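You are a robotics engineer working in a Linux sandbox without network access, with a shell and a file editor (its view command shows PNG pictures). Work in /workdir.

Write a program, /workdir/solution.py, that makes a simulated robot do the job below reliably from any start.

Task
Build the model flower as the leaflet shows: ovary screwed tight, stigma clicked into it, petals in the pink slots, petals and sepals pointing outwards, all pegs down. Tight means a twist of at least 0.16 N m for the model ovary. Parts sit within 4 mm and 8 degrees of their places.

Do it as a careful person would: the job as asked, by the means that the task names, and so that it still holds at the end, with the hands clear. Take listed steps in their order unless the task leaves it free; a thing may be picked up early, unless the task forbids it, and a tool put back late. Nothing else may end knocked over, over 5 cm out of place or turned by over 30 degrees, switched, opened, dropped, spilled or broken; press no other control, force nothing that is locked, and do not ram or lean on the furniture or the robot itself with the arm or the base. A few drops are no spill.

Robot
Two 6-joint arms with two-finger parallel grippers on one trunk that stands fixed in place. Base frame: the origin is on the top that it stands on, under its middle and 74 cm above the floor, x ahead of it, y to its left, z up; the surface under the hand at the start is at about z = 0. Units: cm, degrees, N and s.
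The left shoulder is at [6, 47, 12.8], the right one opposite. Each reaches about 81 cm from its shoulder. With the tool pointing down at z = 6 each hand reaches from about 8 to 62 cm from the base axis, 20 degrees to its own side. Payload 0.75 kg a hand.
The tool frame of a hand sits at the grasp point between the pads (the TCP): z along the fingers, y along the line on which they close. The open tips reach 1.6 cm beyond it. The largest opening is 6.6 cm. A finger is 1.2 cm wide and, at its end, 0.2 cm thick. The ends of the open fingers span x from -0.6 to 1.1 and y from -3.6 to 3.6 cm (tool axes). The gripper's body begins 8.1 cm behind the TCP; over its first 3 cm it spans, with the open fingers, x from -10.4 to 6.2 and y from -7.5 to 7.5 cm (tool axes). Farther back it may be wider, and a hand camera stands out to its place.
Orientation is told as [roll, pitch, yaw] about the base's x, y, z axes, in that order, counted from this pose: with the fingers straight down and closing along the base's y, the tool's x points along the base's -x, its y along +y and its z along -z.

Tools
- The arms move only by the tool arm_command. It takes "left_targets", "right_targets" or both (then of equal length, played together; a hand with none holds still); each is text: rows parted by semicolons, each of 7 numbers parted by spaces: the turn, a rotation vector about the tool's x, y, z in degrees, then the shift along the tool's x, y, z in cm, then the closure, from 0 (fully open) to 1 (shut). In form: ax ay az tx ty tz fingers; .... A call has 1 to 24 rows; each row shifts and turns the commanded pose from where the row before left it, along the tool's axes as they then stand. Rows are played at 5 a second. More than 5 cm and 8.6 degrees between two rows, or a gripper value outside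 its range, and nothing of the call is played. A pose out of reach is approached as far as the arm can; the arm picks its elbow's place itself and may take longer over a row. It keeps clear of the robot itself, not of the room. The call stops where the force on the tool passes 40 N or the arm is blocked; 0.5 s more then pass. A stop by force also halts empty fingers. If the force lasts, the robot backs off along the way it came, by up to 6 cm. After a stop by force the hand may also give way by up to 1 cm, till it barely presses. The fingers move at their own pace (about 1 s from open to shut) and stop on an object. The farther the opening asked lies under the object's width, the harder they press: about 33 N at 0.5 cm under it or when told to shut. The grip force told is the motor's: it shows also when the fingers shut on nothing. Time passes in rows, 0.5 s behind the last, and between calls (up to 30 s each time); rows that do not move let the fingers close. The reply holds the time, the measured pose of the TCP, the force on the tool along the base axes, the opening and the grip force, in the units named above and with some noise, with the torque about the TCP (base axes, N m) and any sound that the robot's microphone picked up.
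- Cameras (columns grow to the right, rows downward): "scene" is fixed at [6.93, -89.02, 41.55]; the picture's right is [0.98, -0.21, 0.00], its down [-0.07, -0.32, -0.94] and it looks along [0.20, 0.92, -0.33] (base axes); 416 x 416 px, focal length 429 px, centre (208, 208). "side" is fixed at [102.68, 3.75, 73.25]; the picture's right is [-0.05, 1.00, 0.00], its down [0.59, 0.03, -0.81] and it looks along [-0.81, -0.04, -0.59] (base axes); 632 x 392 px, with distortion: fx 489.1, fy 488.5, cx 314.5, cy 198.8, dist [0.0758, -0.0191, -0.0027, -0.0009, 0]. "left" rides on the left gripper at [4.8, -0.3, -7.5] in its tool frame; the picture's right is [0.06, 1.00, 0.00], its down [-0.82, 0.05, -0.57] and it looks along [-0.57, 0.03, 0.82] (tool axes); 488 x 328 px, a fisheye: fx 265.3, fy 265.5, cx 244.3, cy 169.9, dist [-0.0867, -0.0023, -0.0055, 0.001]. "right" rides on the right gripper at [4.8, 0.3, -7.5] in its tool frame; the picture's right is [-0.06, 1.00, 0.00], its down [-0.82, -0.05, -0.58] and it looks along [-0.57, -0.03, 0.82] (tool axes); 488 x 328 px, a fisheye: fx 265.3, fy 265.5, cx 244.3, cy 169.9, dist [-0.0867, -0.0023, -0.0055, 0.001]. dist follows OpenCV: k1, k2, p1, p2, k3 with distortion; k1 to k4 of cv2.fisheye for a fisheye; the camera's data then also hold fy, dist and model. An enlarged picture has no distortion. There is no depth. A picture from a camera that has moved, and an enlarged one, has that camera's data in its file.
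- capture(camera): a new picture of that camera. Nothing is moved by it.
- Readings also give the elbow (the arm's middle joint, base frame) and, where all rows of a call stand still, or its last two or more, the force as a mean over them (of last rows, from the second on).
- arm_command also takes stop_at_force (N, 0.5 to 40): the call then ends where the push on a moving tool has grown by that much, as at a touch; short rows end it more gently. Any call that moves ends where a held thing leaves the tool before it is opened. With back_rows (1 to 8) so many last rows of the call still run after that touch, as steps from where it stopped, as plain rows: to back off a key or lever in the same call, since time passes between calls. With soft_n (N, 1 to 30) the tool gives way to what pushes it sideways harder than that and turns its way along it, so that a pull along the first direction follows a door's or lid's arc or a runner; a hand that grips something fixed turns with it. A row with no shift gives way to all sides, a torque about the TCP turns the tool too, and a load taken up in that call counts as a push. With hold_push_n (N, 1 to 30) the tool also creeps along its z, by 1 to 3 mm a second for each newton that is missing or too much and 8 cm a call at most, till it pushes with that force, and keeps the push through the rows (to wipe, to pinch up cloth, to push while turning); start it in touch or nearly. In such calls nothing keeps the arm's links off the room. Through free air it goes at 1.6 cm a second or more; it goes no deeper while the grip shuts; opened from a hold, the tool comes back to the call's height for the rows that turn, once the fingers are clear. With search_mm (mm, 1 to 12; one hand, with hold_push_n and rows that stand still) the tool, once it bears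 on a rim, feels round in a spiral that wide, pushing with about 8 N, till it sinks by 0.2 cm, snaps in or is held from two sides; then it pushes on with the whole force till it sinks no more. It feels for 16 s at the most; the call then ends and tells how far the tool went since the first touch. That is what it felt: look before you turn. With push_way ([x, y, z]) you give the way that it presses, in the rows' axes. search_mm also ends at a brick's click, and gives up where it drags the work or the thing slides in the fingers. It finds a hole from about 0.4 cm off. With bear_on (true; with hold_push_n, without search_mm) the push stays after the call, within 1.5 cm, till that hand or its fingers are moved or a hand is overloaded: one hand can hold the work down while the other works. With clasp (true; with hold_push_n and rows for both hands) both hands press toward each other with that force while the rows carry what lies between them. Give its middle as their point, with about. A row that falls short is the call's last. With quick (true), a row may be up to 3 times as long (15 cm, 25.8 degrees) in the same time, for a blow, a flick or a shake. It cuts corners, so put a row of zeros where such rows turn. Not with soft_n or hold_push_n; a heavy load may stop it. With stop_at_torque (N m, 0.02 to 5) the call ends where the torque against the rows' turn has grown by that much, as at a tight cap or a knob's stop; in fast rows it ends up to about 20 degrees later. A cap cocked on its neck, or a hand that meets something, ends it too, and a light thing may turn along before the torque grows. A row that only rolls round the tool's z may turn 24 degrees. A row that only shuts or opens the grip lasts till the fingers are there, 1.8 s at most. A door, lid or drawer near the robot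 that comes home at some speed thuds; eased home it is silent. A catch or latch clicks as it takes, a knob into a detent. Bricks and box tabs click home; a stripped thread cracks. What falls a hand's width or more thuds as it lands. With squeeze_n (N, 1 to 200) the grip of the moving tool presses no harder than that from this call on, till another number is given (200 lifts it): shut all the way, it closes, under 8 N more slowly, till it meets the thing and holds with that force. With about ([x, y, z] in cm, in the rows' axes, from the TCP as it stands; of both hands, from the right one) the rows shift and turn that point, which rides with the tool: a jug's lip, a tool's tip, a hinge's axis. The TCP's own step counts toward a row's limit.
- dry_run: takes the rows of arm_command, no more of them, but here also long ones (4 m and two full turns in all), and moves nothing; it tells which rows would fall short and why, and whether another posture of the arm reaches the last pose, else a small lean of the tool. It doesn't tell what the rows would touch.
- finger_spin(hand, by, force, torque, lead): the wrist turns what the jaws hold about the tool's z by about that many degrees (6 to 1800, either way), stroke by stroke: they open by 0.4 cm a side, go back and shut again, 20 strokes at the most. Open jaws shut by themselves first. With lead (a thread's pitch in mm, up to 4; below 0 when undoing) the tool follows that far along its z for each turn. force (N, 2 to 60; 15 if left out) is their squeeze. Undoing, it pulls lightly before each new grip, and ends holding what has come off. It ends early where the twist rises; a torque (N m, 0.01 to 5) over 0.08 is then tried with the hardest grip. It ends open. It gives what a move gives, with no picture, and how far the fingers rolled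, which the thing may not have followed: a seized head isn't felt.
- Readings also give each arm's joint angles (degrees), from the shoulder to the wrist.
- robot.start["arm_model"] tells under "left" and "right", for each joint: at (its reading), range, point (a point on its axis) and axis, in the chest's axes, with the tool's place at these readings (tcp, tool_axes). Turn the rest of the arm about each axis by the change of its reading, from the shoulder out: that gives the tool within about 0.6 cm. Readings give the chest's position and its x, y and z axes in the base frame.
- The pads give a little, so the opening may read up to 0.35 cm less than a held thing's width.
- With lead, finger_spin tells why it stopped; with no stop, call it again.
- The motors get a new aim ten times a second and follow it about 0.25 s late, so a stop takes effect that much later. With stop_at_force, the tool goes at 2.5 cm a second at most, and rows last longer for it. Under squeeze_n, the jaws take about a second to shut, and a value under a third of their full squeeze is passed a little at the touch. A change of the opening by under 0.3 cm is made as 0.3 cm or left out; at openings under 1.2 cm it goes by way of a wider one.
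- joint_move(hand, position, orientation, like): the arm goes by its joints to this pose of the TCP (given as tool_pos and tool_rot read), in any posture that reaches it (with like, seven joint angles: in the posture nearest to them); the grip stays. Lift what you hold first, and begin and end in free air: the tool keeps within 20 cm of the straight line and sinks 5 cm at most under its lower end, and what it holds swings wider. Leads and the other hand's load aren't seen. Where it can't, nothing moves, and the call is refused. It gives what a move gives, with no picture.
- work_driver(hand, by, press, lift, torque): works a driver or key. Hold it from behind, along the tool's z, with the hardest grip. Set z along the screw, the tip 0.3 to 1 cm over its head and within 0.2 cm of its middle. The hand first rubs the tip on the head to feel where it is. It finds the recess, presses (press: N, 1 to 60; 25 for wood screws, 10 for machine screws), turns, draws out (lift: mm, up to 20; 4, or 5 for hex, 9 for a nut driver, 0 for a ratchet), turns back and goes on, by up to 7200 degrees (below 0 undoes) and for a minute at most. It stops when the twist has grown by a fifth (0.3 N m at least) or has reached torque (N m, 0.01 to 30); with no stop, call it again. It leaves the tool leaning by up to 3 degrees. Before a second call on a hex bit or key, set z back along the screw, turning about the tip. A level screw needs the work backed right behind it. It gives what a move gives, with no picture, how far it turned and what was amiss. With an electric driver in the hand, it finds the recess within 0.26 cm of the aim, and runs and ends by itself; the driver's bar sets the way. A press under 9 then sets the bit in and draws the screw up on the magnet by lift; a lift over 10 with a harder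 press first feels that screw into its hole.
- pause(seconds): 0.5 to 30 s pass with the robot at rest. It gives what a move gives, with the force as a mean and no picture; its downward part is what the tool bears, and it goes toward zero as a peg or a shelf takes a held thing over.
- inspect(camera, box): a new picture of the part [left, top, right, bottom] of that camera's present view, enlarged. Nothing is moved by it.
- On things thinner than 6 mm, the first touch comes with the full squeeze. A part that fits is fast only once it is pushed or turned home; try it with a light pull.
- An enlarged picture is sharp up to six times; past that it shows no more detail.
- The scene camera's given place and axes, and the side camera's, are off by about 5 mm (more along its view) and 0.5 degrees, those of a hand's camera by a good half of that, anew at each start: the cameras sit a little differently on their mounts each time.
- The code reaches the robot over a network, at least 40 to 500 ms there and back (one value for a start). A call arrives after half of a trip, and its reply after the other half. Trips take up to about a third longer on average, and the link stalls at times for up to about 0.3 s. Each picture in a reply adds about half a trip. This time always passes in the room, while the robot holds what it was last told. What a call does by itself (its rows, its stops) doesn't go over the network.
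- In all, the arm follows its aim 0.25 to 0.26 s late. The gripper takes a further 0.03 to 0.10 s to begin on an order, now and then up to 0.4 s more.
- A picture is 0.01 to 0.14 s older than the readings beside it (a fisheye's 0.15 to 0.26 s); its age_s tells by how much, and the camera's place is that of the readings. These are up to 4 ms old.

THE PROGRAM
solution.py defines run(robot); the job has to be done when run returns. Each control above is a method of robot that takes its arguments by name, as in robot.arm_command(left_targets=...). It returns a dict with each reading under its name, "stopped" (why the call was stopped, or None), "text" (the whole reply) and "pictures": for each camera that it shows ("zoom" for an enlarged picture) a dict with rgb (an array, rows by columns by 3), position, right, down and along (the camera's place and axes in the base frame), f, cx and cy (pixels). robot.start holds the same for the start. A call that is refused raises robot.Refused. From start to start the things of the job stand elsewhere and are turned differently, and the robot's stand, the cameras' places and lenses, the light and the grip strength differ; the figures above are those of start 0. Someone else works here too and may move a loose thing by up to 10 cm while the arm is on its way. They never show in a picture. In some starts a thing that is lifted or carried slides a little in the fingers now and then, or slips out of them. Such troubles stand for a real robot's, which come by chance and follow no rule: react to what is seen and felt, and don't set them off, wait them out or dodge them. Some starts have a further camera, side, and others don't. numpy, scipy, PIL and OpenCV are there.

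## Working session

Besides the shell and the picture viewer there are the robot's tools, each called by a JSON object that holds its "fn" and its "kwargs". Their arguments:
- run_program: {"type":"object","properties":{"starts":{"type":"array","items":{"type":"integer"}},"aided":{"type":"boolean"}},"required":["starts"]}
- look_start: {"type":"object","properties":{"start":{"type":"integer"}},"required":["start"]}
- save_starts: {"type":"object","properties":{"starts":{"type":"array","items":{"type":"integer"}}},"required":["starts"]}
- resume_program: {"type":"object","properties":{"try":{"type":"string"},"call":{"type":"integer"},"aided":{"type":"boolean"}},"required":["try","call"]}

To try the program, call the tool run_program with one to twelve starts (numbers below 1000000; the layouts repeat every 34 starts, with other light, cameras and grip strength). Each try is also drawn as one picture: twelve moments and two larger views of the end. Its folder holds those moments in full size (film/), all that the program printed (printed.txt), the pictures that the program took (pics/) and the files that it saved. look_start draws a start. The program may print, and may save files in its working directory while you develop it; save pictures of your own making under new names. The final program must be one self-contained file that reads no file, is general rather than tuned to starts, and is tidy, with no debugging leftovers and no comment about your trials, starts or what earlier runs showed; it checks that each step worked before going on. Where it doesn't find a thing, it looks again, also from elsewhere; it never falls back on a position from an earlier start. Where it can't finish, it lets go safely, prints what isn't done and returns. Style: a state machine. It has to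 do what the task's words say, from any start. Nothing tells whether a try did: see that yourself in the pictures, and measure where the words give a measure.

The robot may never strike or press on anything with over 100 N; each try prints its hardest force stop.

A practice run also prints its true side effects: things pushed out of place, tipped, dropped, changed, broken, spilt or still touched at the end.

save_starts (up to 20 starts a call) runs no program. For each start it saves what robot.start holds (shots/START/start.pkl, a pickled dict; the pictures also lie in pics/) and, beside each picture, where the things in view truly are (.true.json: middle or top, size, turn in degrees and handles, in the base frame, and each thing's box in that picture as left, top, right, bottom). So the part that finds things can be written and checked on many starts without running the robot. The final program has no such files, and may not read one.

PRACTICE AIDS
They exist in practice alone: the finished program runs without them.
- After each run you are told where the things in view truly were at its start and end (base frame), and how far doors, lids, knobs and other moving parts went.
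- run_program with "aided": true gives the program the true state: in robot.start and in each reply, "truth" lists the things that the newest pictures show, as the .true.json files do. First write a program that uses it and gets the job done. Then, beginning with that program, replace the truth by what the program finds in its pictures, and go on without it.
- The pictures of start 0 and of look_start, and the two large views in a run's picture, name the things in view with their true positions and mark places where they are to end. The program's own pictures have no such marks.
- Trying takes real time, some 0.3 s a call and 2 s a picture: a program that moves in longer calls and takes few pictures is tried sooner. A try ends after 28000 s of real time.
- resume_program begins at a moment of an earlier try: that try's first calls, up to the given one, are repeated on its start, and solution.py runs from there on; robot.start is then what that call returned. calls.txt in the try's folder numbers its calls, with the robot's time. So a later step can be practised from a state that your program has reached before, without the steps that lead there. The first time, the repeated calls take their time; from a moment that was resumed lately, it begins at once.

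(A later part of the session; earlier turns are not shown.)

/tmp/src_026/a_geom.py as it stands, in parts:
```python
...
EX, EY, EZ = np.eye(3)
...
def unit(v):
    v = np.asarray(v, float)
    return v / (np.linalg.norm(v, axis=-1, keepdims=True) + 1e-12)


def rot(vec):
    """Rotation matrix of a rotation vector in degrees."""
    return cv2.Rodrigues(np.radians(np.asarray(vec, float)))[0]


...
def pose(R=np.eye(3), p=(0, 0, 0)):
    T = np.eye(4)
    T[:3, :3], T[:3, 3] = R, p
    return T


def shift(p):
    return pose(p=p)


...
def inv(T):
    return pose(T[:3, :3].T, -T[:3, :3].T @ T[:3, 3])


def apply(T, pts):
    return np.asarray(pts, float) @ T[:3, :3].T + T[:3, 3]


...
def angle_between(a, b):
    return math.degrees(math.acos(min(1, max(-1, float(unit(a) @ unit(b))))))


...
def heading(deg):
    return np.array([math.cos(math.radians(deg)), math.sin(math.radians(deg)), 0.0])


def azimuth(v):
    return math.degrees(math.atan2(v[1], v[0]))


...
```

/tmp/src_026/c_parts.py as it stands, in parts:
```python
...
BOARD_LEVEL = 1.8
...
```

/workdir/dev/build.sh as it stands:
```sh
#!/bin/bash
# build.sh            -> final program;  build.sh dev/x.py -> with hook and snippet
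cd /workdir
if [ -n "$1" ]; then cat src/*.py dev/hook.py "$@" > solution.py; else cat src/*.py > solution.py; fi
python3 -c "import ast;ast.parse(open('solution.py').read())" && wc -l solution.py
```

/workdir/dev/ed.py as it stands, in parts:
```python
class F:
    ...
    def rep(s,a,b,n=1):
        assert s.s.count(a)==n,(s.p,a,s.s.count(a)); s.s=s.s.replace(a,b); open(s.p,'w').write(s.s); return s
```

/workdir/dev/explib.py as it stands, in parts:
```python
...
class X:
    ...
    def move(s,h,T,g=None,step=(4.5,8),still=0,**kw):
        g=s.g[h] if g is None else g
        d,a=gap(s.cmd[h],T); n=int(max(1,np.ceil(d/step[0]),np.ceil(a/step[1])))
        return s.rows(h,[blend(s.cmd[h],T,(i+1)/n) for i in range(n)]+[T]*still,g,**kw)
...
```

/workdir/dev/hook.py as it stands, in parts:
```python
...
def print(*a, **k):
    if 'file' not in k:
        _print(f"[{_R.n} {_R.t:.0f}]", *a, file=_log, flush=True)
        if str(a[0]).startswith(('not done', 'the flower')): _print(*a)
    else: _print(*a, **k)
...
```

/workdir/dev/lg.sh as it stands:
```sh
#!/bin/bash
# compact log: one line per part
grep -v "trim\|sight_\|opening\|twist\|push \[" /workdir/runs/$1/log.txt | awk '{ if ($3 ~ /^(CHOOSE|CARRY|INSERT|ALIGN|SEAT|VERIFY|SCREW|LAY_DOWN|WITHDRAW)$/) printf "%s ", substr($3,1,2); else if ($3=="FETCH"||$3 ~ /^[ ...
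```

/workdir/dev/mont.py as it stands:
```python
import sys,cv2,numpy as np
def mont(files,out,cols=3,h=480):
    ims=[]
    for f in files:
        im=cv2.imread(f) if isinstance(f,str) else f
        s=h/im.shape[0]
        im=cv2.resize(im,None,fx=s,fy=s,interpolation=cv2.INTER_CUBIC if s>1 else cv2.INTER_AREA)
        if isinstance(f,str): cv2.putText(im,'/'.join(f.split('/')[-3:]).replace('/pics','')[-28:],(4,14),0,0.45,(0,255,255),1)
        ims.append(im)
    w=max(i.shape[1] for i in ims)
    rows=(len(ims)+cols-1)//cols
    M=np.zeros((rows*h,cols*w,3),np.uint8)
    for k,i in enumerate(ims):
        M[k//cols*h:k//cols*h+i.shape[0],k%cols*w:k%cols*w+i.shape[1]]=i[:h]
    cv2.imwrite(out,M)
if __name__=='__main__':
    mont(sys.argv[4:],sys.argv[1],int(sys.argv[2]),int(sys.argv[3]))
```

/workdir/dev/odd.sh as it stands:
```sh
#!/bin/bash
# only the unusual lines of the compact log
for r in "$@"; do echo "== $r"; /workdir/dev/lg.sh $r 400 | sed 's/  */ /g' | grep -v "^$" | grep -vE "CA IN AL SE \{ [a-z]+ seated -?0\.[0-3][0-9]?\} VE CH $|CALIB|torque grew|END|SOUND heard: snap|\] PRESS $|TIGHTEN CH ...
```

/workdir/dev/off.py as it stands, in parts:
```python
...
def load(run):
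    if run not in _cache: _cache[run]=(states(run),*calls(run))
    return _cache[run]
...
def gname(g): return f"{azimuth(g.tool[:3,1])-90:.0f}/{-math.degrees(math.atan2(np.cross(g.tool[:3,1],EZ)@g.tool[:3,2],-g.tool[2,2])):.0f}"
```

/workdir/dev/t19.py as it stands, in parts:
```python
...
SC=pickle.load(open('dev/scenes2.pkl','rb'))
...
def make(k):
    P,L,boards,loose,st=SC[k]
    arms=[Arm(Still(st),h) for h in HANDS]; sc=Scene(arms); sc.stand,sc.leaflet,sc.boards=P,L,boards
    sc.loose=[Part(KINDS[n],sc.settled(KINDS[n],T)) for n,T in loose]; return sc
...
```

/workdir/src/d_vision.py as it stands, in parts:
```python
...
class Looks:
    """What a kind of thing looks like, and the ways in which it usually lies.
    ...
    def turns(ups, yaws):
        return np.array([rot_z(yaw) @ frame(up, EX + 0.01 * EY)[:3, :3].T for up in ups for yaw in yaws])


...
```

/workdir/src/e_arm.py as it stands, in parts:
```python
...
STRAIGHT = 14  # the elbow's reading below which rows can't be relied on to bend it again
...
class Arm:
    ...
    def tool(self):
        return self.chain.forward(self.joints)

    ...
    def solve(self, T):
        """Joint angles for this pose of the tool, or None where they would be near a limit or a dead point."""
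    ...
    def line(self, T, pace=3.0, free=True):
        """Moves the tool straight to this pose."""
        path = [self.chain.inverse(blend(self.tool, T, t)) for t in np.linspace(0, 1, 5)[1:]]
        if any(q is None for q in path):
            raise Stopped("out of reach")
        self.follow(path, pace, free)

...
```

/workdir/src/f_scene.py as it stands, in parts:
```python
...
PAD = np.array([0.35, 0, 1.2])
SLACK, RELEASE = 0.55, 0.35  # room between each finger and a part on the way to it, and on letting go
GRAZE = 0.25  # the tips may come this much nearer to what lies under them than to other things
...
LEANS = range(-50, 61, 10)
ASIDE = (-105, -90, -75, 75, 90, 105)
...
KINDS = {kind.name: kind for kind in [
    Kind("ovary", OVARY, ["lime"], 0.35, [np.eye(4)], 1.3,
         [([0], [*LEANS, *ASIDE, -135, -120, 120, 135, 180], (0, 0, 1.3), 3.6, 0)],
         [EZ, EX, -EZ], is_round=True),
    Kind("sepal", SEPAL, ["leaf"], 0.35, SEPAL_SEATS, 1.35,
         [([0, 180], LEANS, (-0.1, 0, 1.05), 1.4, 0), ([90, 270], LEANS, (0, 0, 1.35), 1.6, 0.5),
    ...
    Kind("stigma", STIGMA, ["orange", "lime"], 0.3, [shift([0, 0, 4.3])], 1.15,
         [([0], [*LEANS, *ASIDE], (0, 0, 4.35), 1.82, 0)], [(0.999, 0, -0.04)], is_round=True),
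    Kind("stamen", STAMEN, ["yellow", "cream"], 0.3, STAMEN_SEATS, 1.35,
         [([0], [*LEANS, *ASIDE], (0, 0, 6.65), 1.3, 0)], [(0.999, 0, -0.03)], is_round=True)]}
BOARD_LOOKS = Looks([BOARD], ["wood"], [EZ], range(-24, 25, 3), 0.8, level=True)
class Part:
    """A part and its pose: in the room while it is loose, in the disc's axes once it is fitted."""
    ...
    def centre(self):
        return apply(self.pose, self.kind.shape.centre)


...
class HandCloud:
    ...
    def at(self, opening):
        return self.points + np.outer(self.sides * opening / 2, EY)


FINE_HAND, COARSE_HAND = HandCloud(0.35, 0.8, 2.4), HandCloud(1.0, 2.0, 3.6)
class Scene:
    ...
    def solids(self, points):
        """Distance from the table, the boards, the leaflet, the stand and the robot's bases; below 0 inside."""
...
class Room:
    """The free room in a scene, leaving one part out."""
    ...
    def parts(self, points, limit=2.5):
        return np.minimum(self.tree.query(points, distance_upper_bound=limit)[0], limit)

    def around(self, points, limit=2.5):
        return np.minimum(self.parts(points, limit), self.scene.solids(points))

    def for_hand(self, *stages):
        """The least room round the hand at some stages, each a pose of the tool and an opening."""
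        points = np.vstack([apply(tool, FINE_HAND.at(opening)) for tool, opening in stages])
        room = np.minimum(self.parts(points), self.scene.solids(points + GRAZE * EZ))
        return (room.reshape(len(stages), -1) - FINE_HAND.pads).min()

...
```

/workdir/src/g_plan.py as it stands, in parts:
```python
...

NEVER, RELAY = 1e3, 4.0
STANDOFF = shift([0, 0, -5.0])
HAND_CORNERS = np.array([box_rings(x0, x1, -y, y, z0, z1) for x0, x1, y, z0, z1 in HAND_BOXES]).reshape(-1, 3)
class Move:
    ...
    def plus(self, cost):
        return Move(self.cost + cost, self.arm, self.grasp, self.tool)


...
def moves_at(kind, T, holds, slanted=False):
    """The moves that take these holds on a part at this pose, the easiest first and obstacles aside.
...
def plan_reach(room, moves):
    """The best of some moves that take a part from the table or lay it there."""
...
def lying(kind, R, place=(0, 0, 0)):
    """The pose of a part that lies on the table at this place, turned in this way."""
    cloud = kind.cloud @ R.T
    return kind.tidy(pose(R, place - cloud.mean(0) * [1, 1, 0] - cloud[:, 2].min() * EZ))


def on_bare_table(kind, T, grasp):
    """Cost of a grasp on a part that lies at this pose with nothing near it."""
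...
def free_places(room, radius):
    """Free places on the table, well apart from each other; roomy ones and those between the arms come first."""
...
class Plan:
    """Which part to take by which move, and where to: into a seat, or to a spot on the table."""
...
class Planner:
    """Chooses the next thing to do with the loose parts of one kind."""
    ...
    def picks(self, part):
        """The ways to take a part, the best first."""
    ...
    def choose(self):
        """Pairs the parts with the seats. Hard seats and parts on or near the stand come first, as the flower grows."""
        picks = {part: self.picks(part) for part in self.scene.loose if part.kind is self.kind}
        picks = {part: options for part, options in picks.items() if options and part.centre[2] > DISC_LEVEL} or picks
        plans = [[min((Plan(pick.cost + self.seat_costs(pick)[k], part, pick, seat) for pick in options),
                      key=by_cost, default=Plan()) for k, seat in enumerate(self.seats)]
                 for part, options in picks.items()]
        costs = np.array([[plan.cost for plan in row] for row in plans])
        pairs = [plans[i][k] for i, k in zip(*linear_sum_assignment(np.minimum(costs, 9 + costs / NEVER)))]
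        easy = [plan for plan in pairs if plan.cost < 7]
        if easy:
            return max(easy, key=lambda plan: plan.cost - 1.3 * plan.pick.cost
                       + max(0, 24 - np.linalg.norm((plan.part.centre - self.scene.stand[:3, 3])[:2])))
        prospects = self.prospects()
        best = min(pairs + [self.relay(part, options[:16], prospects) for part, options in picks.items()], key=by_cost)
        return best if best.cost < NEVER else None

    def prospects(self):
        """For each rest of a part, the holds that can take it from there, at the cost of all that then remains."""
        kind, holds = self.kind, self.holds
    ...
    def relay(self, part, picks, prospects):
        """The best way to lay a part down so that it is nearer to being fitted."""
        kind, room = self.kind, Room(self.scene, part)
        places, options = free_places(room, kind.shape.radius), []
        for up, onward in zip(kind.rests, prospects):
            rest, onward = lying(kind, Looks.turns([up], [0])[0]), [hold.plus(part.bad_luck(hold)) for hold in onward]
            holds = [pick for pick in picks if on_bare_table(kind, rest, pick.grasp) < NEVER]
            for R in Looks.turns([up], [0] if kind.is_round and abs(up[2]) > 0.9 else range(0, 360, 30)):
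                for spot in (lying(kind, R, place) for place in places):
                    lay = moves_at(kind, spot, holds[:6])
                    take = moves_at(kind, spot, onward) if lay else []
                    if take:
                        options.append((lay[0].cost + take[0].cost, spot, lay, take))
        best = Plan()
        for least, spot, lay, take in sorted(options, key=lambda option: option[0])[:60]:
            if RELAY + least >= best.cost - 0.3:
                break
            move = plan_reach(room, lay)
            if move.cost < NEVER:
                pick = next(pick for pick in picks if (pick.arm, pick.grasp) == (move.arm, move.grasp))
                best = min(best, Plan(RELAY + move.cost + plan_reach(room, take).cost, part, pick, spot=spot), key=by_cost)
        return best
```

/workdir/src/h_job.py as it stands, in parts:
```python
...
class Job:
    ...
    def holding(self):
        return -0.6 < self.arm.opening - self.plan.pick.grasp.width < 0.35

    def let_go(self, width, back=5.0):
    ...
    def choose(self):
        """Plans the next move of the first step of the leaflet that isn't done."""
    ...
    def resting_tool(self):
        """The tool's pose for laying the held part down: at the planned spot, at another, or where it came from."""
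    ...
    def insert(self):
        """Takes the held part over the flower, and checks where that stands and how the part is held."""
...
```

```bash
cd /workdir; cat dev/t19.py; export OMP_NUM_THREADS=1; time python3 dev/t19.py 2>&1 | tail -40 | cut -c1-200
```

```text
from common import *
from multiprocessing import Pool
SC=pickle.load(open('dev/scenes2.pkl','rb'))
def gname(g): return f"{azimuth(g.tool[:3,1])-90:.0f}/{-math.degrees(math.atan2(np.cross(g.tool[:3,1],EZ)@g.tool[:3,2],-g.tool[2,2])):.0f}"
def make(k):
    P,L,boards,loose,st=SC[k]
    arms=[Arm(Still(st),h) for h in HANDS]; sc=Scene(arms); sc.stand,sc.leaflet,sc.boards=P,L,boards
    sc.loose=[Part(KINDS[n],sc.settled(KINDS[n],T)) for n,T in loose]; return sc
def dry(k):
    sc=make(k); t0=time.time(); out=f"{k} {[round(np.linalg.norm((sc.stand[:3,3]-a.chain.shoulder)[:2])) for a in sc.arms]}"
    for K in KINDS.values():
        line=[]
        if only and K.name not in only:
            for p,seat in zip([p for p in sc.loose if p.kind is K],K.seats): sc.loose.remove(p); sc.fitted.append(Part(K,seat))
            continue
        for it in range(14):
            if not any(p.kind is K for p in sc.loose): break
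            pl=Planner(sc,K).choose()
            if pl is None:
                line.append('NONE'+str([(p.centre.round(0),p.pose[2,:3].round(1)) for p in sc.loose if p.kind is K]).replace('array',''))
                for p,seat in zip([p for p in sc.loose if p.kind is K],sc.free_seats(K)): sc.loose.remove(p); sc.fitted.append(Part(K,seat))
                break
            if pl.cost>lim or pl.spot is not None: line.append(f"{pl.pick.arm.hand[0]}{gname(pl.pick.grasp)}:{pl.cost:.1f}{'' if pl.spot is None else 'R'}")
            if pl.spot is None: sc.loose.remove(pl.part); sc.fitted.append(Part(K,pl.seat))
            else: pl.part.pose=pl.spot
        if line: out+=' | '+K.name[:3]+' '+' '.join(line)
    return out+f' ({time.time()-t0:.0f}s)'
only=[a for a in sys.argv[1:] if a in KINDS]; lim=0 if len(only)==1 else 2.5
if __name__=='__main__':
    for o in Pool(2).imap(dry,[int(a) for a in sys.argv[1:] if a.isdigit()] or sorted(SC)): print(o,flush=True)
0 [62, 54] | ova l0/-60:2.7 | pet l0/-30:3.5 l0/-20:4.6R l-180/10:5.0R | sti r0/105:9.3R (10s)
1 [55, 56] | ova l0/-105:7.1R | sep r-180/30:6.3 r90/40:4.1 r-90/50:5.0 (8s)
2 [51, 53] | sep r-90/-50:2.8 | sti r0/50:10.3 (10s)
3 [48, 59] | ova l0/50:5.5 | sep r90/50:4.9 | sta r0/50:3.1 r0/-60:11.5R l0/50:3.9 (8s)
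4 [56, 52] | ova l0/90:6.9R (9s)
5 [53, 52] | ova l0/50:2.9 (9s)
6 [54, 50] | sep r90/120:14.1R r90/40:6.0 NONE[(([ 24., -17.,   2.]), ([ 0.2, -1. , -0. ]))] (10s)
7 [54, 49] | ova l0/50:4.5 (9s)
8 [57, 53] | pet l0/-30:4.3 (8s)
9 [58, 54] | ova l0/90:7.2R | pet l0/-30:2.7 | sti r0/105:7.6R (10s)
10 [52, 52] (9s)
11 [51, 54] (9s)
12 [52, 51] (9s)
13 [50, 54] | ova l0/105:7.3R | pet l0/10:7.2 (11s)
14 [55, 55] (8s)
15 [55, 49] (11s)
16 [46, 58] | ova l0/-60:4.7 | sti r0/50:2.9 | sta r0/50:5.1 r0/40:4.2 (8s)
17 [54, 54] | ova l0/50:2.6 (8s)
18 [56, 53] | pet l0/-40:4.4 (8s)
19 [54, 55] | sep r90/-40:8.4 | sti r0/50:4.5 (9s)
20 [56, 55] | pet l0/-0:6.3 (8s)
21 [51, 50] (8s)
22 [48, 56] | ova l0/-60:3.3 (6s)
23 [59, 53] | ova l0/-90:6.9R | pet l0/-20:4.7R (7s)
24 [50, 53] | ova l0/-60:4.5 | pet l0/-60:12.9R | sti r0/90:7.3R (8s)
25 [50, 59] | sta r0/50:2.6 r0/-60:11.6R l0/50:4.0 (7s)
26 [49, 53] | ova l0/75:7.3R | sep r-180/30:6.0 r-90/90:12.0R l-90/50:6.3 (10s)
27 [57, 55] (9s)
28 [52, 54] | sep r-90/160:18.9R r90/-140:13.8R r-90/50:5.5 (9s)
29 [56, 51] (8s)
30 [53, 53] (9s)
31 [56, 52] | ova l0/50:3.8 | sti r0/105:25.1R r0/50:2.5 (10s)
32 [62, 49] | sep r-180/20:3.8 | pet l0/-40:6.4 l0/-30:4.0 (8s)
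33 [50, 61] | ova l0/75:7.1R | sti r0/105:13.5R | sta r0/50:3.7 r0/50:2.5 r0/50:11.5R l0/50:3.9 (8s)
real	2m31.387s
user	4m55.356s
sys	0m0.445s
```

```bash
cd /workdir; ls -d runs/*start40 runs/*start6 runs/*start74 2>/dev/null; r=$(ls -d runs/*start40 | tail -1); dev/odd.sh $(basename $r) | cut -c1-200 | head -20; ls shots/6/pics shots/6 | head; python3 - <<'EOF'
import json,glob
for f in glob.glob('/workdir/shots/6/**/*side*.true.json',recursive=True)[:1] or glob.glob('/workdir/shots/6/**/*scene*.true.json',recursive=True)[:1]:
    d=json.load(open(f)); 
    for t in (d if isinstance(d,list) else d.get('things',d)): 
        if 'sepal' in str(t) or 'stand' in str(t): print(t)
EOF
```

```text
runs/011_start6
runs/024_start6
runs/026_start40
== 026_start40
[30 48] SURVEY { cpu 19.77} { missing {} boards 2 leaflet True} CH 
[51 86] FETCH ovary [35.7 21.2 3.8] [ 1. 0. -0.] left 0/50 1.9 CA IN AL SE { ovary seated 0.43} VE CH SC SC SC SC 
[172 311] FETCH sepal [ 23.9 -16.9 1.6] [ 0.3 -1. -0. ] right -90/90 12.8 RELAY CH 
[174 318] FETCH sepal [ 23.9 -16.8 1.5] [ 0.2 -1. 0. ] right -90/105 17.87 RELAY CA LA CH 
[187 341] FETCH sepal [ 8.2 -11.3 1.5] [ 0.2 -1. -0. ] right 90/105 11.54 RELAY CA LA CH 
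[222 397] FETCH sepal [ 36.6 -48.5 1.3] [-0.2 -0. -1. ] right 90/120 13.96 RELAY CA LA CH 
[317 532] FETCH petal [26.4 41.1 1.4] [-0.3 -0.1 0.9] left 0/20 0.35 CA IN AL SE { petal seated 1.49} AL SE { petal seated 0.12} VE CH 
[486 780] FETCH stamen [ 45. -40.2 4.8] [-0. -0. 1.] right 0/10 0.09 CA IN AL SE { stamen seated 1.4} AL SE { stamen seated 0.04} VE CH 
[540 855] INSPECT { fitted ({'sepal': 5, 'petal': 5, 'stamen': 5, 'ovary': 1, 'stigma': 1}) loose []} CH 
[551 874] FINISH { the flower is built} { fitted ({'sepal': 5, 'petal': 5, 'stamen': 5, 'ovary': 1, 'stigma': 1}) loose []} 
shots/6:
pics
start.pkl

shots/6/pics:
000_left.json
000_left.png
000_left.true.json
000_right.json
000_right.png
{'name': 'flower model stand', 'centre': [27.7, -2.2, 6.3], 'size': [15.0, 15.0, 12.5], 'yaw': 85.0, 'tilt': 0, 'foot_top_z': [0.0, 12.5], 'box': [289, 154, 341, 217]}
{'name': 'model sepal', 'centre': [23.8, -16.5, 1.5], 'size': [3.0, 6.7, 3.4], 'yaw': 164.0, 'tilt': 90, 'foot_top_z': [-0.8, 3.8], 'box': [326, 225, 349, 243]}
{'name': 'model sepal', 'centre': [28.6, -25.7, 2.0], 'size': [3.0, 6.7, 3.4], 'yaw': -86.0, 'tilt': 3, 'foot_top_z': [0.2, 3.9]}
{'name': 'model sepal', 'centre': [14.2, -34.9, 0.9], 'size': [3.0, 6.7, 3.4], 'yaw': 69.0, 'tilt': 20, 'foot_top_z': [-1.8, 3.6], 'box': [350, 294, 375, 310]}
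{'name': 'model sepal', 'centre': [10.4, -28.1, 0.9], 'size': [3.0, 6.7, 3.4], 'yaw': 102.0, 'tilt': 20, 'foot_top_z': [-1.8, 3.6], 'box': [325, 282, 342, 305]}
{'name': 'model sepal', 'centre': [36.7, -47.9, 1.2], 'size': [3.0, 6.7, 3.4], 'yaw': 105.0, 'tilt': 168, 'foot_top_z': [-1.1, 3.6], 'box': [449, 274, 464, 296]}
```

```bash
cd /workdir; cat > dev/t54.py <<'EOF'
"""pick coverage: parts moved by up to 10 cm or dropped on the way"""
from t19 import *
def one(seed):
    rng=np.random.default_rng(seed); k=sorted(SC)[seed%len(SC)]; sc=make(k); names=list(KINDS); name=rng.choice(names,p=[.12,.26,.26,.1,.26]); K=KINDS[name]
    for n in names[:names.index(name)]:
        for p,seat in zip([p for p in sc.loose if p.kind.name==n],KINDS[n].seats): sc.loose.remove(p); sc.fitted.append(Part(KINDS[n],seat))
    own=[p for p in sc.loose if p.kind is K]; part=own[rng.integers(len(own))]; sc.loose.remove(part); dropped=rng.random()<.6
    for p,i in zip([p for p in own if p is not part],rng.permutation(len(K.seats))): sc.loose.remove(p); sc.fitted.append(Part(K,K.seats[i]))
    room=Room(sc)
    for _ in range(300):
        c=part.centre*[1,1,0]
        if dropped: c=c+(sc.stand[:3,3]*[1,1,0]-c)*rng.random()+rng.normal(0,3,3)*[1,1,0]
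        else: c=c+rng.uniform(3,10)*heading(rng.uniform(0,360))
        up=K.rests[rng.integers(min(4,len(K.rests)))] if dropped else K.rests[0 if name!='ovary' else 1]
        T=lying(K,Looks.turns([up],[rng.uniform(0,360)])[0],c)
        for z in (0,BOARD_LEVEL,2.2):
            P=apply(shift(z*EZ)@T,K.cloud)
            if room.around(P).min()>-.05 and (z==0 or sc.solids(P.mean(0,keepdims=True)*[1,1,0]+(z-.3)*EZ)[0]<0): break
        else: continue
        break
    else: return None
    part.pose=shift(z*EZ)@T; sc.loose.append(part); line=[]; c0=part.centre.round(0); u0=part.pose[2,:3].round(1); P0=part.pose
    for it in range(5):
        pl=Planner(sc,K).choose()
        if pl is None: line.append('NONE'); break
        line.append(round(pl.cost))
        if pl.spot is None: break
        part.pose=pl.spot
    else: line.append('LOOP')
    return seed,k,name,'drop' if dropped else 'move',c0,u0,round(np.linalg.norm((c0-sc.stand[:3,3])[:2])),line,sc,P0
if __name__=='__main__':
    a,b=int(sys.argv[1]),int(sys.argv[2]); R=[r for r in Pool(2).imap(one,range(a,b)) if r]
    bad=[r for r in R if r[7][-1] in('NONE','LOOP')]
    print(len(R),collections.Counter((r[3],r[2]) for r in R)); print('bad',len(bad))
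    for r in bad: print(*r[:8])
EOF
export OMP_NUM_THREADS=1; time PYTHONPATH=dev python3 dev/t54.py 0 260
```

```text
Traceback (most recent call last):
  File "/workdir/dev/t54.py", line 2, in <module>
    from t19 import *
  File "/workdir/dev/t19.py", line 1, in <module>
    from common import *
  File "/workdir/dev/common.py", line 3, in <module>
    from mont import mont
  File "/workdir/dev/mont.py", line 1, in <module>
    import sys,cv2,numpy as np
ModuleNotFoundError: No module named 'cv2'

real	0m0.040s
user	0m0.040s
sys	0m0.000s
```

```bash
cd /workdir; export OMP_NUM_THREADS=1; time python3 dev/t54.py 0 260
```

```text
260 Counter({('drop', np.str_('stamen')): 45, ('drop', np.str_('petal')): 42, ('move', np.str_('stamen')): 35, ('move', np.str_('petal')): 30, ('drop', np.str_('sepal')): 27, ('move', np.str_('sepal')): 22, ('drop', np.str_('ovary')): 18, ('move', np.str_('stigma')): 18, ('drop', np.str_('stigma')): 14, ('move', np.str_('ovary')): 9})
bad 69
0 0 petal drop [43.  1.  4.] [ 0.2  0.  -1. ] 7 ['NONE']
1 1 petal drop [35. 20.  4.] [0.4 0.9 0. ] 19 ['NONE']
6 6 petal drop [29. 22.  4.] [ 0.4 -0.9  0. ] 25 ['NONE']
16 16 petal drop [24. 41.  4.] [ 0.4 -0.9  0. ] 34 ['NONE']
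18 18 petal drop [33. 17.  4.] [ 0.4 -0.9  0. ] 19 ['NONE']
19 19 petal drop [33.  7.  5.] [0.4 0.9 0. ] 6 ['NONE']
22 22 sepal drop [31.  7.  4.] [0.2 1.  0. ] 4 ['NONE']
26 26 petal drop [31. 21.  4.] [0.4 0.9 0. ] 20 ['NONE']
30 30 sepal drop [28. -1.  4.] [ 0.2 -1.   0. ] 3 ['NONE']
39 5 petal drop [40. 31.  4.] [ 0.2  0.  -1. ] 33 ['NONE']
43 9 stigma drop [  5. -33.   1.] [ 1.  0. -0.] 43 ['NONE']
48 14 petal drop [36. 12.  3.] [0.4 0.9 0. ] 12 ['NONE']
50 16 stamen drop [33. -7.  1.] [ 1. -0. -0.] 15 ['NONE']
53 19 ovary move [43.  1.  2.] [1. 0. 0.] 10 ['NONE']
57 23 stigma drop [41. -7.  3.] [ 1. -0. -0.] 6 ['NONE']
58 24 sepal drop [ 28. -31.   5.] [1. 0. 0.] 32 [19, 19, 19, 19, 19, 'LOOP']
60 26 sepal drop [22. -9.  3.] [1. 0. 0.] 12 ['NONE']
64 30 stamen drop [ 40. -13.   1.] [ 1.  0. -0.] 16 ['NONE']
66 32 stamen drop [ 31. -12.   3.] [ 1. -0. -0.] 6 ['NONE']
70 2 petal drop [36. 20.  4.] [ 0.4 -0.9  0. ] 21 ['NONE']
77 9 stamen drop [38. -9.  3.] [ 1.  0. -0.] 7 ['NONE']
78 10 petal drop [32.  4.  5.] [ 0.4 -0.9  0. ] 6 ['NONE']
82 14 stamen drop [30. -3.  3.] [ 1. -0. -0.] 6 ['NONE']
92 24 petal drop [39. 29.  4.] [0.4 0.9 0. ] 30 ['NONE']
95 27 petal drop [32.  7.  3.] [0.4 0.9 0. ] 9 ['NONE']
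99 31 petal drop [34. 20.  4.] [ 0.4 -0.9  0. ] 22 ['NONE']
100 32 stamen drop [ 40. -18.   1.] [ 1.  0. -0.] 11 ['NONE']
105 3 petal drop [33. 21.  4.] [ 0.2  0.  -1. ] 15 ['NONE']
114 12 stigma drop [ 35. -15.   1.] [ 1. -0. -0.] 16 ['NONE']
120 18 stamen drop [36. -5.  3.] [ 1.  0. -0.] 4 ['NONE']
122 20 stamen drop [ 36. -11.   1.] [ 1.  0. -0.] 10 ['NONE']
128 26 stigma drop [30. -8.  1.] [ 1.  0. -0.] 11 ['NONE']
130 28 petal drop [35. 23.  4.] [ 0.2  0.  -1. ] 23 ['NONE']
134 32 stamen drop [ 37. -18.   1.] [ 1.  0. -0.] 10 ['NONE']
136 0 sepal drop [ 28. -32.   5.] [1. 0. 0.] 30 ['NONE']
138 2 petal drop [30.  7.  5.] [ 0.4 -0.9  0. ] 6 ['NONE']
139 3 petal drop [25. 33.  4.] [ 0.2  0.  -1. ] 28 ['NONE']
144 8 stamen drop [41. -5.  3.] [ 1.  0. -0.] 7 ['NONE']
152 16 sepal drop [23. -8.  2.] [ 0.2 -1.   0. ] 16 ['NONE']
153 17 stamen drop [33.  2.  3.] [ 1.  0. -0.] 2 ['NONE']
154 18 petal drop [37. 31.  4.] [ 0.2  0.  -1. ] 33 ['NONE']
155 19 sepal drop [31. -4.  4.] [ 0.2 -1.   0. ] 5 ['NONE']
160 24 petal drop [34. 27.  4.] [0.4 0.9 0. ] 27 ['NONE']
161 25 petal drop [27. 31.  4.] [ 0.4 -0.9  0. ] 26 ['NONE']
163 27 stamen drop [36. -8.  3.] [ 1.  0. -0.] 7 ['NONE']
175 5 petal drop [25. 16.  4.] [0.4 0.9 0. ] 17 ['NONE']
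177 7 petal drop [35. 33.  4.] [ 0.2  0.  -1. ] 37 ['NONE']
181 11 stamen drop [28. -8.  1.] [ 1.  0. -0.] 10 ['NONE']
182 12 sepal drop [ 24. -16.   3.] [1. 0. 0.] 16 ['NONE']
184 14 ovary drop [35.  5.  4.] [ 0.  0. -1.] 5 ['NONE']
189 19 petal drop [22. 27.  4.] [ 0.4 -0.9  0. ] 29 ['NONE']
191 21 stamen drop [ 37. -15.   1.] [ 1. -0. -0.] 20 ['NONE']
194 24 stamen drop [30.  3.  3.] [ 1.  0. -0.] 3 ['NONE']
198 28 stamen drop [32. -4.  3.] [ 1.  0. -0.] 5 ['NONE']
211 7 petal drop [31. -0.  5.] [0.4 0.9 0. ] 5 ['NONE']
219 15 stigma drop [ 33. -12.   1.] [ 1.  0. -0.] 10 ['NONE']
227 23 petal drop [40. 27.  4.] [ 0.2  0.  -1. ] 31 ['NONE']
229 25 stamen drop [35.  0.  3.] [ 1.  0. -0.] 6 ['NONE']
230 26 ovary drop [30.  2.  4.] [1. 0. 0.] 5 ['NONE']
231 27 petal drop [32. 11.  3.] [ 0.4 -0.9  0. ] 13 ['NONE']
232 28 petal drop [21. 35.  4.] [0.4 0.9 0. ] 36 ['NONE']
235 31 petal drop [32.  2.  5.] [0.4 0.9 0. ] 4 ['NONE']
236 32 stamen move [ 48. -27.   1.] [ 1.  0. -0.] 23 ['NONE']
237 33 petal drop [38. 44.  4.] [ 0.2  0.  -1. ] 38 ['NONE']
239 1 ovary drop [39.  6.  4.] [1. 0. 0.] 7 ['NONE']
245 7 petal drop [21. 10.  2.] [ 0.2  0.  -1. ] 14 ['NONE']
247 9 stamen drop [ 39. -12.   1.] [ 1.  0. -0.] 10 ['NONE']
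251 13 petal drop [21. 36.  4.] [ 0.4 -0.9  0. ] 35 ['NONE']
253 15 sepal drop [29. -8.  3.] [-0.3  0.   0.9] 5 ['NONE']
real	1m29.484s
user	2m52.968s
sys	0m2.373s
```

```bash
cd /workdir; cat > dev/t55.py <<'EOF'
from t54 import *
import common
for seed in map(int,sys.argv[1:]):
    r=one(seed); sc,P0=r[8:]; K=KINDS[r[2]]; part=[p for p in sc.loose if p.kind is K][0]; part.pose=P0
    pl=Planner(sc,K); picks=pl.picks(part); print(*r[:8],'yaw',round(azimuth(P0[:3,2 if K.is_round else 0])),'gap to solids',sc.solids(apply(P0,K.cloud)+[0,0,1.2]).min().round(1),'picks',[f"{p.arm.hand[0]}{gname(p.grasp)}:{p.cost:.0f}" for p in picks[:8]])
    if not picks:
        room=Room(sc,part); o=[]
        for h in pl.holds:
            for m in moves_at(K,P0,[h],True): 
                t,g=m.tool,m.grasp; o.append((round(room.for_hand((t,g.width+2*SLACK)),2),round(room.for_hand((t@STANDOFF,g.wide)),2),m.arm.solve(t@STANDOFF) is not None,h.arm.hand[0]+gname(g)))
        print('    ',len(o),[(float(a),float(b),c,d) for a,b,c,d in sorted(o,reverse=True)[:3]])
    else: print('    prospects',[len(x) for x in pl.prospects()],'bare',[[int(on_bare_table(K,lying(K,Looks.turns([up],[0])[0]),p.grasp)<NEVER) for up in K.rests[:5]] for p in picks[:5]])
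EOF
export OMP_NUM_THREADS=1; python3 dev/t55.py 1 16 48 39 245 64 122 191 236 43 53 58 152 182 2>&1 | cut -c1-260
```

```text
1 1 petal drop [35. 20.  4.] [0.4 0.9 0. ] 19 ['NONE'] yaw 10 gap to solids 1.2 picks ['l-90/-105:3']
    prospects [14, 0, 0, 0, 14] bare [[0, 1, 0, 0, 0]]
16 16 petal drop [24. 41.  4.] [ 0.4 -0.9  0. ] 34 ['NONE'] yaw -110 gap to solids 1.2 picks ['l-90/90:20']
    prospects [14, 0, 0, 0, 14] bare [[0, 0, 1, 0, 0]]
48 14 petal drop [36. 12.  3.] [0.4 0.9 0. ] 12 ['NONE'] yaw -86 gap to solids 0.5 picks ['l90/90:3', 'l-90/-105:3', 'l90/105:3', 'l-90/-120:4']
    prospects [14, 0, 0, 0, 14] bare [[0, 1, 0, 0, 0], [0, 1, 0, 0, 0], [0, 1, 0, 0, 0], [0, 1, 0, 0, 0]]
39 5 petal drop [40. 31.  4.] [ 0.2  0.  -1. ] 33 ['NONE'] yaw -84 gap to solids 1.2 picks ['l0/160:1', 'l-180/-160:1', 'l0/-180:1', 'l-180/-180:1', 'l90/-180:1', 'l0/140:1', 'l-180/-140:1', 'l90/-160:1']
    prospects [14, 0, 0, 0, 14] bare [[0, 0, 0, 1, 0], [0, 0, 0, 1, 0], [0, 0, 0, 1, 0], [0, 0, 0, 1, 0], [0, 0, 0, 1, 0]]
245 7 petal drop [21. 10.  2.] [ 0.2  0.  -1. ] 14 ['NONE'] yaw 49 gap to solids 0.1 picks ['l90/-140:3', 'l-90/120:3']
    prospects [14, 0, 0, 0, 14] bare [[0, 0, 1, 1, 0], [0, 0, 1, 0, 0]]
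64 30 stamen drop [ 40. -13.   1.] [ 1.  0. -0.] 16 ['NONE'] yaw -137 gap to solids 1.2 picks []
     53 [(-0.26, -0.69, True, 'r0/-105'), (-0.37, 0.97, True, 'r0/90'), (-0.37, 0.97, True, 'r0/-90')]
122 20 stamen drop [ 36. -11.   1.] [ 1.  0. -0.] 10 ['NONE'] yaw 30 gap to solids 1.2 picks []
     48 [(-0.38, -1.15, True, 'r0/75'), (-0.74, 0.97, True, 'r0/90'), (-0.76, -0.55, True, 'r0/105')]
191 21 stamen drop [ 37. -15.   1.] [ 1. -0. -0.] 20 ['NONE'] yaw -137 gap to solids 0.4 picks []
     51 [(-0.31, -0.91, True, 'r0/-105'), (-0.32, -0.9, True, 'r0/90'), (-0.35, -0.86, True, 'r0/-90')]
236 32 stamen move [ 48. -27.   1.] [ 1.  0. -0.] 23 ['NONE'] yaw -130 gap to solids 0.1 picks []
     46 [(-0.31, 0.97, True, 'r0/-105'), (-0.32, 0.97, True, 'r0/90'), (-0.33, 0.97, True, 'r0/75')]
43 9 stigma drop [  5. -33.   1.] [ 1.  0. -0.] 43 ['NONE'] yaw -75 gap to solids 0.2 picks []
     30 [(-0.36, 0.97, True, 'r0/-105'), (-0.4, 0.97, True, 'r0/105'), (-0.44, 0.97, True, 'r0/105')]
53 19 ovary move [43.  1.  2.] [1. 0. 0.] 10 ['NONE'] yaw -165 gap to solids 0.2 picks []
     63 [(-0.61, 0.97, True, 'l0/-105'), (-1.12, 0.97, True, 'l0/-105'), (-1.2, 0.49, True, 'l0/-105')]
58 24 sepal drop [ 28. -31.   5.] [1. 0. 0.] 32 [19, 19, 19, 19, 19, 'LOOP'] yaw -168 gap to solids 1.2 picks ['r-180/-60:2', 'r0/50:2', 'r0/40:2', 'r-180/-50:13']
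    prospects [14, 14, 14, 6, 14] bare [[0, 0, 0, 1, 0], [0, 0, 0, 1, 0], [0, 0, 0, 1, 0], [0, 0, 0, 0, 0]]
152 16 sepal drop [23. -8.  2.] [ 0.2 -1.   0. ] 16 ['NONE'] yaw -124 gap to solids 1.2 picks []
     17 [(-0.34, 0.97, True, 'r-90/50'), (-0.69, -0.41, True, 'r90/-60'), (-1.01, -0.16, True, 'r-90/40')]
182 12 sepal drop [ 24. -16.   3.] [1. 0. 0.] 16 ['NONE'] yaw -9 gap to solids 1.0 picks []
     6 [(-2.05, -1.92, True, 'r-180/-60'), (-2.05, -1.92, True, 'l-180/-60'), (-2.1, -2.0, True, 'r0/50')]
```

```bash
cd /workdir; cat > dev/t56.py <<'EOF'
from t19 import *
k=int(sys.argv[1]); name=sys.argv[2]; xy=np.array([float(a) for a in sys.argv[3:5]]); sc=make(k); K=KINDS[name]; names=list(KINDS)
for n in names[:names.index(name)]:
    for p,seat in zip([p for p in sc.loose if p.kind.name==n],KINDS[n].seats): sc.loose.remove(p); sc.fitted.append(Part(KINDS[n],seat))
own=[p for p in sc.loose if p.kind is K]; part=min(own,key=lambda p:np.linalg.norm(p.centre[:2]-xy))
for p in own:
    if p is not part: sc.loose.remove(p)
pl=Planner(sc,K); print([f"{p.arm.hand[0]}{gname(p.grasp)}:{p.cost:.0f}" for p in pl.picks(part)[:8]]); room=Room(sc,part); o=[]
print(apply(inv(sc.boards[0]),part.centre),apply(inv(sc.boards[1]),part.centre))
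for h in pl.holds:
    for m in moves_at(K,part.pose,[h],True): 
        t,g=m.tool,m.grasp; P=apply(t,FINE_HAND.at(g.width+2*SLACK)); r=np.minimum(room.parts(P),sc.solids(P+GRAZE*EZ))-FINE_HAND.pads
        o.append((round(r.min(),2),round(room.for_hand((t@STANDOFF,g.wide)),2),h.arm.hand[0]+gname(g),apply(g.tool,PAD).round(1),FINE_HAND.points[r.argmin()].round(1),P[r.argmin()].round(1)))
for x in sorted(o,key=lambda x:-x[0])[:8]: print(*x)
EOF
python3 dev/t56.py 6 sepal 24 -17; python3 - <<'EOF'
import cv2
im=cv2.imread('/workdir/shots/6/pics/000_right.png'); cv2.imwrite('/tmp/m.jpg',cv2.resize(im,None,fx=1.5,fy=1.5))
EOF
```

```text
['r90/-105:1']
[ -6.004 -45.393  -0.263] [-10.952  14.527  -0.263]
0.56 0.97 r90/-105 [ 0.   0.  -0.8] [0.8 0.  1.6] [ 20.2 -17.4   0.3]
0.53 0.97 r-90/105 [ 0.   0.  -0.8] [-0.2 -0.1  1.6] [ 20.  -17.4   0.3]
-1.89 -1.35 l90/-75 [0.  0.  1.6] [ -7.9  -3.7 -10.2] [26.5 -4.5  9.8]
-1.89 -1.35 r90/-75 [0.  0.  1.6] [ -7.9  -3.7 -10.2] [26.5 -4.5  9.8]
-2.01 -1.79 l-90/50 [0.  0.  1.4] [  0.7   2.1 -11. ] [24.2 -7.   9.9]
-2.03 -1.83 l90/-60 [0.  0.  1.4] [-10.4  -3.7 -15.5] [28.3  1.7  9.8]
-2.03 -1.83 r90/-60 [0.  0.  1.4] [-10.4  -3.7 -15.5] [28.3  1.7  9.8]
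```

View /tmp/m.jpg

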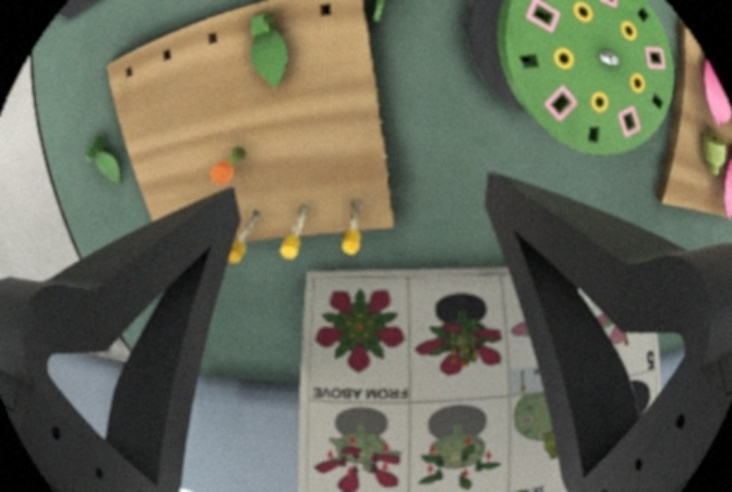

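```bash
cd /workdir; cat > /tmp/e7.py <<'EOF'
import sys; sys.path.insert(0,'/workdir/dev')
from ed import F
g=F('src/g_plan.py')
g.rep('''        best = min(pairs + [self.relay(part, options[:16], prospects) for part, options in picks.items()], key=by_cost)
        return best if best.cost < NEVER else None
''','''        best = min(pairs + [self.relay(part, options[:16], prospects) for part, options in picks.items()], key=by_cost)
        if best.cost > TOPPLE:
            best = min(best, *(self.topple(part, options[:8]) for part, options in picks.items()), key=by_cost)
        return best if best.cost < NEVER else None
''')
g.rep("NEVER, RELAY = 1e3, 4.0\n","NEVER, TOPPLE, RELAY = 1e3, 15.0, 4.0  # costs\n")
g.rep('''                best = min(best, Plan(RELAY + move.cost + plan_reach(room, take).cost, part, pick, spot=spot), key=by_cost)
        return best
''','''                cost = RELAY + move.cost + plan_reach(room, take).cost
                best = min(best, Plan(cost, part, pick, spot=spot), key=by_cost)
        return best

    def topple(self, part, picks):
        """The best way to stand a part on the table so tilted that it falls toward its handiest rest when let go."""
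        kind, room = self.kind, Room(self.scene, part)
        places, rests = free_places(room, kind.shape.radius + 2)[:4], Looks.turns(kind.rests[:1], range(0, 360, 45))
        options = []
        for pick, lean, rest in itertools.product(picks, (62, 54, 44, 34), rests):
            fingers = rest @ pick.grasp.tool[:3, 2]
            tilt = max(0, angle_between(fingers, -EZ) - lean)
            for place in places:
                spot = lying(kind, rot(tilt * unit(np.cross(fingers, -EZ))) @ rest, place + 0.3 * EZ)
                options += [(move.plus(TOPPLE + tilt / 10), pick, spot) for move in moves_at(kind, spot, [pick])[:1]]
        options = sorted(options, key=lambda option: option[0].cost)[:60]
        return min((Plan(plan_reach(room, [move]).cost, part, pick, spot=spot) for move, pick, spot in options),
                   key=by_cost, default=Plan())
''')
f=F('src/f_scene.py')
f.rep('''         [([0], [*LEANS, *ASIDE], (0, 0, 4.35), 1.82, 0)], [(0.999, 0, -0.04)], is_round=True),''','''         [([0], [*LEANS, *ASIDE], (0, 0, 4.35), 1.82, 0), ([0], ASIDE, (0, 0, 2.0), 0.86, 3)],
         [(0.999, 0, -0.04)], is_round=True),''')
f.rep('''         [([0], [*LEANS, *ASIDE], (0, 0, 6.65), 1.3, 0)], [(0.999, 0, -0.03)], is_round=True)]}''','''         [([0], [*LEANS, *ASIDE], (0, 0, 6.65), 1.3, 0), *(([0], ASIDE, (0, 0, z), 0.6, 3) for z in (1.9, 4.0))],
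         [(0.999, 0, -0.03)], is_round=True)]}''')
h=F('src/h_job.py')
h.rep('''        return -0.6 < self.arm.opening - self.plan.pick.grasp.width < 0.35
''','''        width = self.plan.pick.grasp.width
        return max(0.15, width - 0.6) < self.arm.opening < width + 0.35
''')
EOF
python3 /tmp/e7.py; python3 - <<'EOF'
s=open('/workdir/dev/t54.py').read()
s=s.replace("        part.pose=pl.spot\n","""        part.pose=pl.spot; tilts=[angle_between(pl.spot[2,:3],u) for u in K.rests]
        if min(tilts)>3 and not K.is_round:
            line.append(f't{tilts[0]:.0f}'); i=0 if tilts[0]<55 else int(np.argmin(tilts)); part.pose=lying(K,Looks.turns([K.rests[i]],[azimuth(pl.spot[:3,0])])[0],part.centre*[1,1,0])
""").replace("    for r in bad: print(*r[:8])","""    for r in bad: 
        if r[6]>7: print(*r[:8])
    print([(r[0],str(r[2])[:3],*r[7]) for r in R if r not in bad and 't' in str(r[7])])""").replace("if r not in bad and","if r[7][-1] not in('NONE','LOOP') and")
open('/workdir/dev/t54.py','w').write(s)
EOF
export OMP_NUM_THREADS=1; time python3 dev/t54.py 0 260 | tail -n +2 | tr -d "'"; grep -h "opening 0\.[0-9]*$" runs/02[67]*/log.txt | awk '{print $4}' | sort | uniq -c | head -5
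```

```text
bad 41
18 18 petal drop [33. 17.  4.] [ 0.4 -0.9  0. ] 19 [NONE]
26 26 petal drop [31. 21.  4.] [0.4 0.9 0. ] 20 [NONE]
53 19 ovary move [43.  1.  2.] [1. 0. 0.] 10 [NONE]
58 24 sepal drop [ 28. -31.   5.] [1. 0. 0.] 32 [19, 19, 19, 19, 19, LOOP]
60 26 sepal drop [22. -9.  3.] [1. 0. 0.] 12 [NONE]
70 2 petal drop [36. 20.  4.] [ 0.4 -0.9  0. ] 21 [NONE]
95 27 petal drop [32.  7.  3.] [0.4 0.9 0. ] 9 [NONE]
100 32 stamen drop [ 40. -18.   1.] [ 1.  0. -0.] 11 [NONE]
114 12 stigma drop [ 35. -15.   1.] [ 1. -0. -0.] 16 [NONE]
122 20 stamen drop [ 36. -11.   1.] [ 1.  0. -0.] 10 [NONE]
128 26 stigma drop [30. -8.  1.] [ 1.  0. -0.] 11 [NONE]
134 32 stamen drop [ 37. -18.   1.] [ 1.  0. -0.] 10 [NONE]
152 16 sepal drop [23. -8.  2.] [ 0.2 -1.   0. ] 16 [NONE]
181 11 stamen drop [28. -8.  1.] [ 1.  0. -0.] 10 [NONE]
182 12 sepal drop [ 24. -16.   3.] [1. 0. 0.] 16 [NONE]
219 15 stigma drop [ 33. -12.   1.] [ 1.  0. -0.] 10 [NONE]
231 27 petal drop [32. 11.  3.] [ 0.4 -0.9  0. ] 13 [NONE]
247 9 stamen drop [ 39. -12.   1.] [ 1.  0. -0.] 10 [NONE]
[(0, pet, 26, t71, 25, t49, 0), (1, pet, 24, t49, 0), (6, pet, 24, t41, 0), (16, pet, 41, t56, 1), (39, pet, 26, t82, 1), (48, pet, 24, t56, 1), (92, pet, 24, t56, 1), (99, pet, 24, t56, 1), (105, pet, 24, t67, 0), (130, pet, 26, t82, 2), (136, sep, 21, t26, 0), (139, pet, 26, t82, 1), (154, pet, 26, t87, 26, t87, 26, t82, 1), (160, pet, 24, t56, 1), (161, pet, 24, t56, 1), (175, pet, 24, t56, 5, 1), (177, pet, 26, t87, 26, t82, 1), (189, pet, 24, t56, 1), (227, pet, 26, t82, 1), (232, pet, 24, t56, 2), (237, pet, 26, t82, 1), (245, pet, 26, t71, 24, t41, 0), (251, pet, 24, t56, 1)]
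      1 0.87
      6 0.88
      1 0.9
      4 0.99
real	1m57.894s
user	3m48.509s
sys	0m2.319s
```

```bash
cd /workdir; for r in runs/*/log.txt; do n=$(grep -c "CARRY" $r); l=$(grep -c "lost a" $r); echo "$n $l"; done | awk '{a+=$1;b+=$2} END{print "carries",a,"lost",b}'; for r in $(grep -l "lost a" runs/*/log.txt); do echo $r; grep -v "trim\|sight_\|opening\|cpu" $r | grep -B3 -A6 "lost a" | grep "lost\|FETCH\|STOPPED\|missing\|INSERT\|ALIGN\|CARRY" | sed 's/  */ /g' | cut -c1-130; done
```

```text
carries 425 lost 3
runs/026_start36/log.txt
[393 561] CARRY
[393 561] lost a stigma
[406 576] missing {} boards 2 leaflet True
[406 576] FETCH stigma [ 19.8 -43.5 0.9] [1. 0. 0.1] right 0/75 18.31 RELAY
[415 590] CARRY
[429 614] CARRY
[429 614] lost a stigma
[442 629] missing {} boards 2 leaflet True
[442 629] FETCH stigma [ 12.6 -21.4 0.8] [1. 0. 0.] right 0/50 2.2 
[448 641] CARRY
[449 641] INSERT
runs/027_start68/log.txt
[533 988] CARRY
[533 988] lost a stamen
[546 1008] missing {} boards 2 leaflet True
[546 1008] FETCH stamen [ 41.8 -41.7 4.8] [0. 0. 1.] right 0/20 0.4 
[552 1025] CARRY
[553 1025] INSERT
```

```bash
cd /workdir; grep -h SOUND runs/*/log.txt | cut -d' ' -f3- | sort | uniq -c | sort -rn | head; dev/build.sh dev/e7.py
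```

```text
     20 SOUND heard: snap
      2 SOUND heard: thud
      1 SOUND heard: thud, thud
2212 solution.py
```

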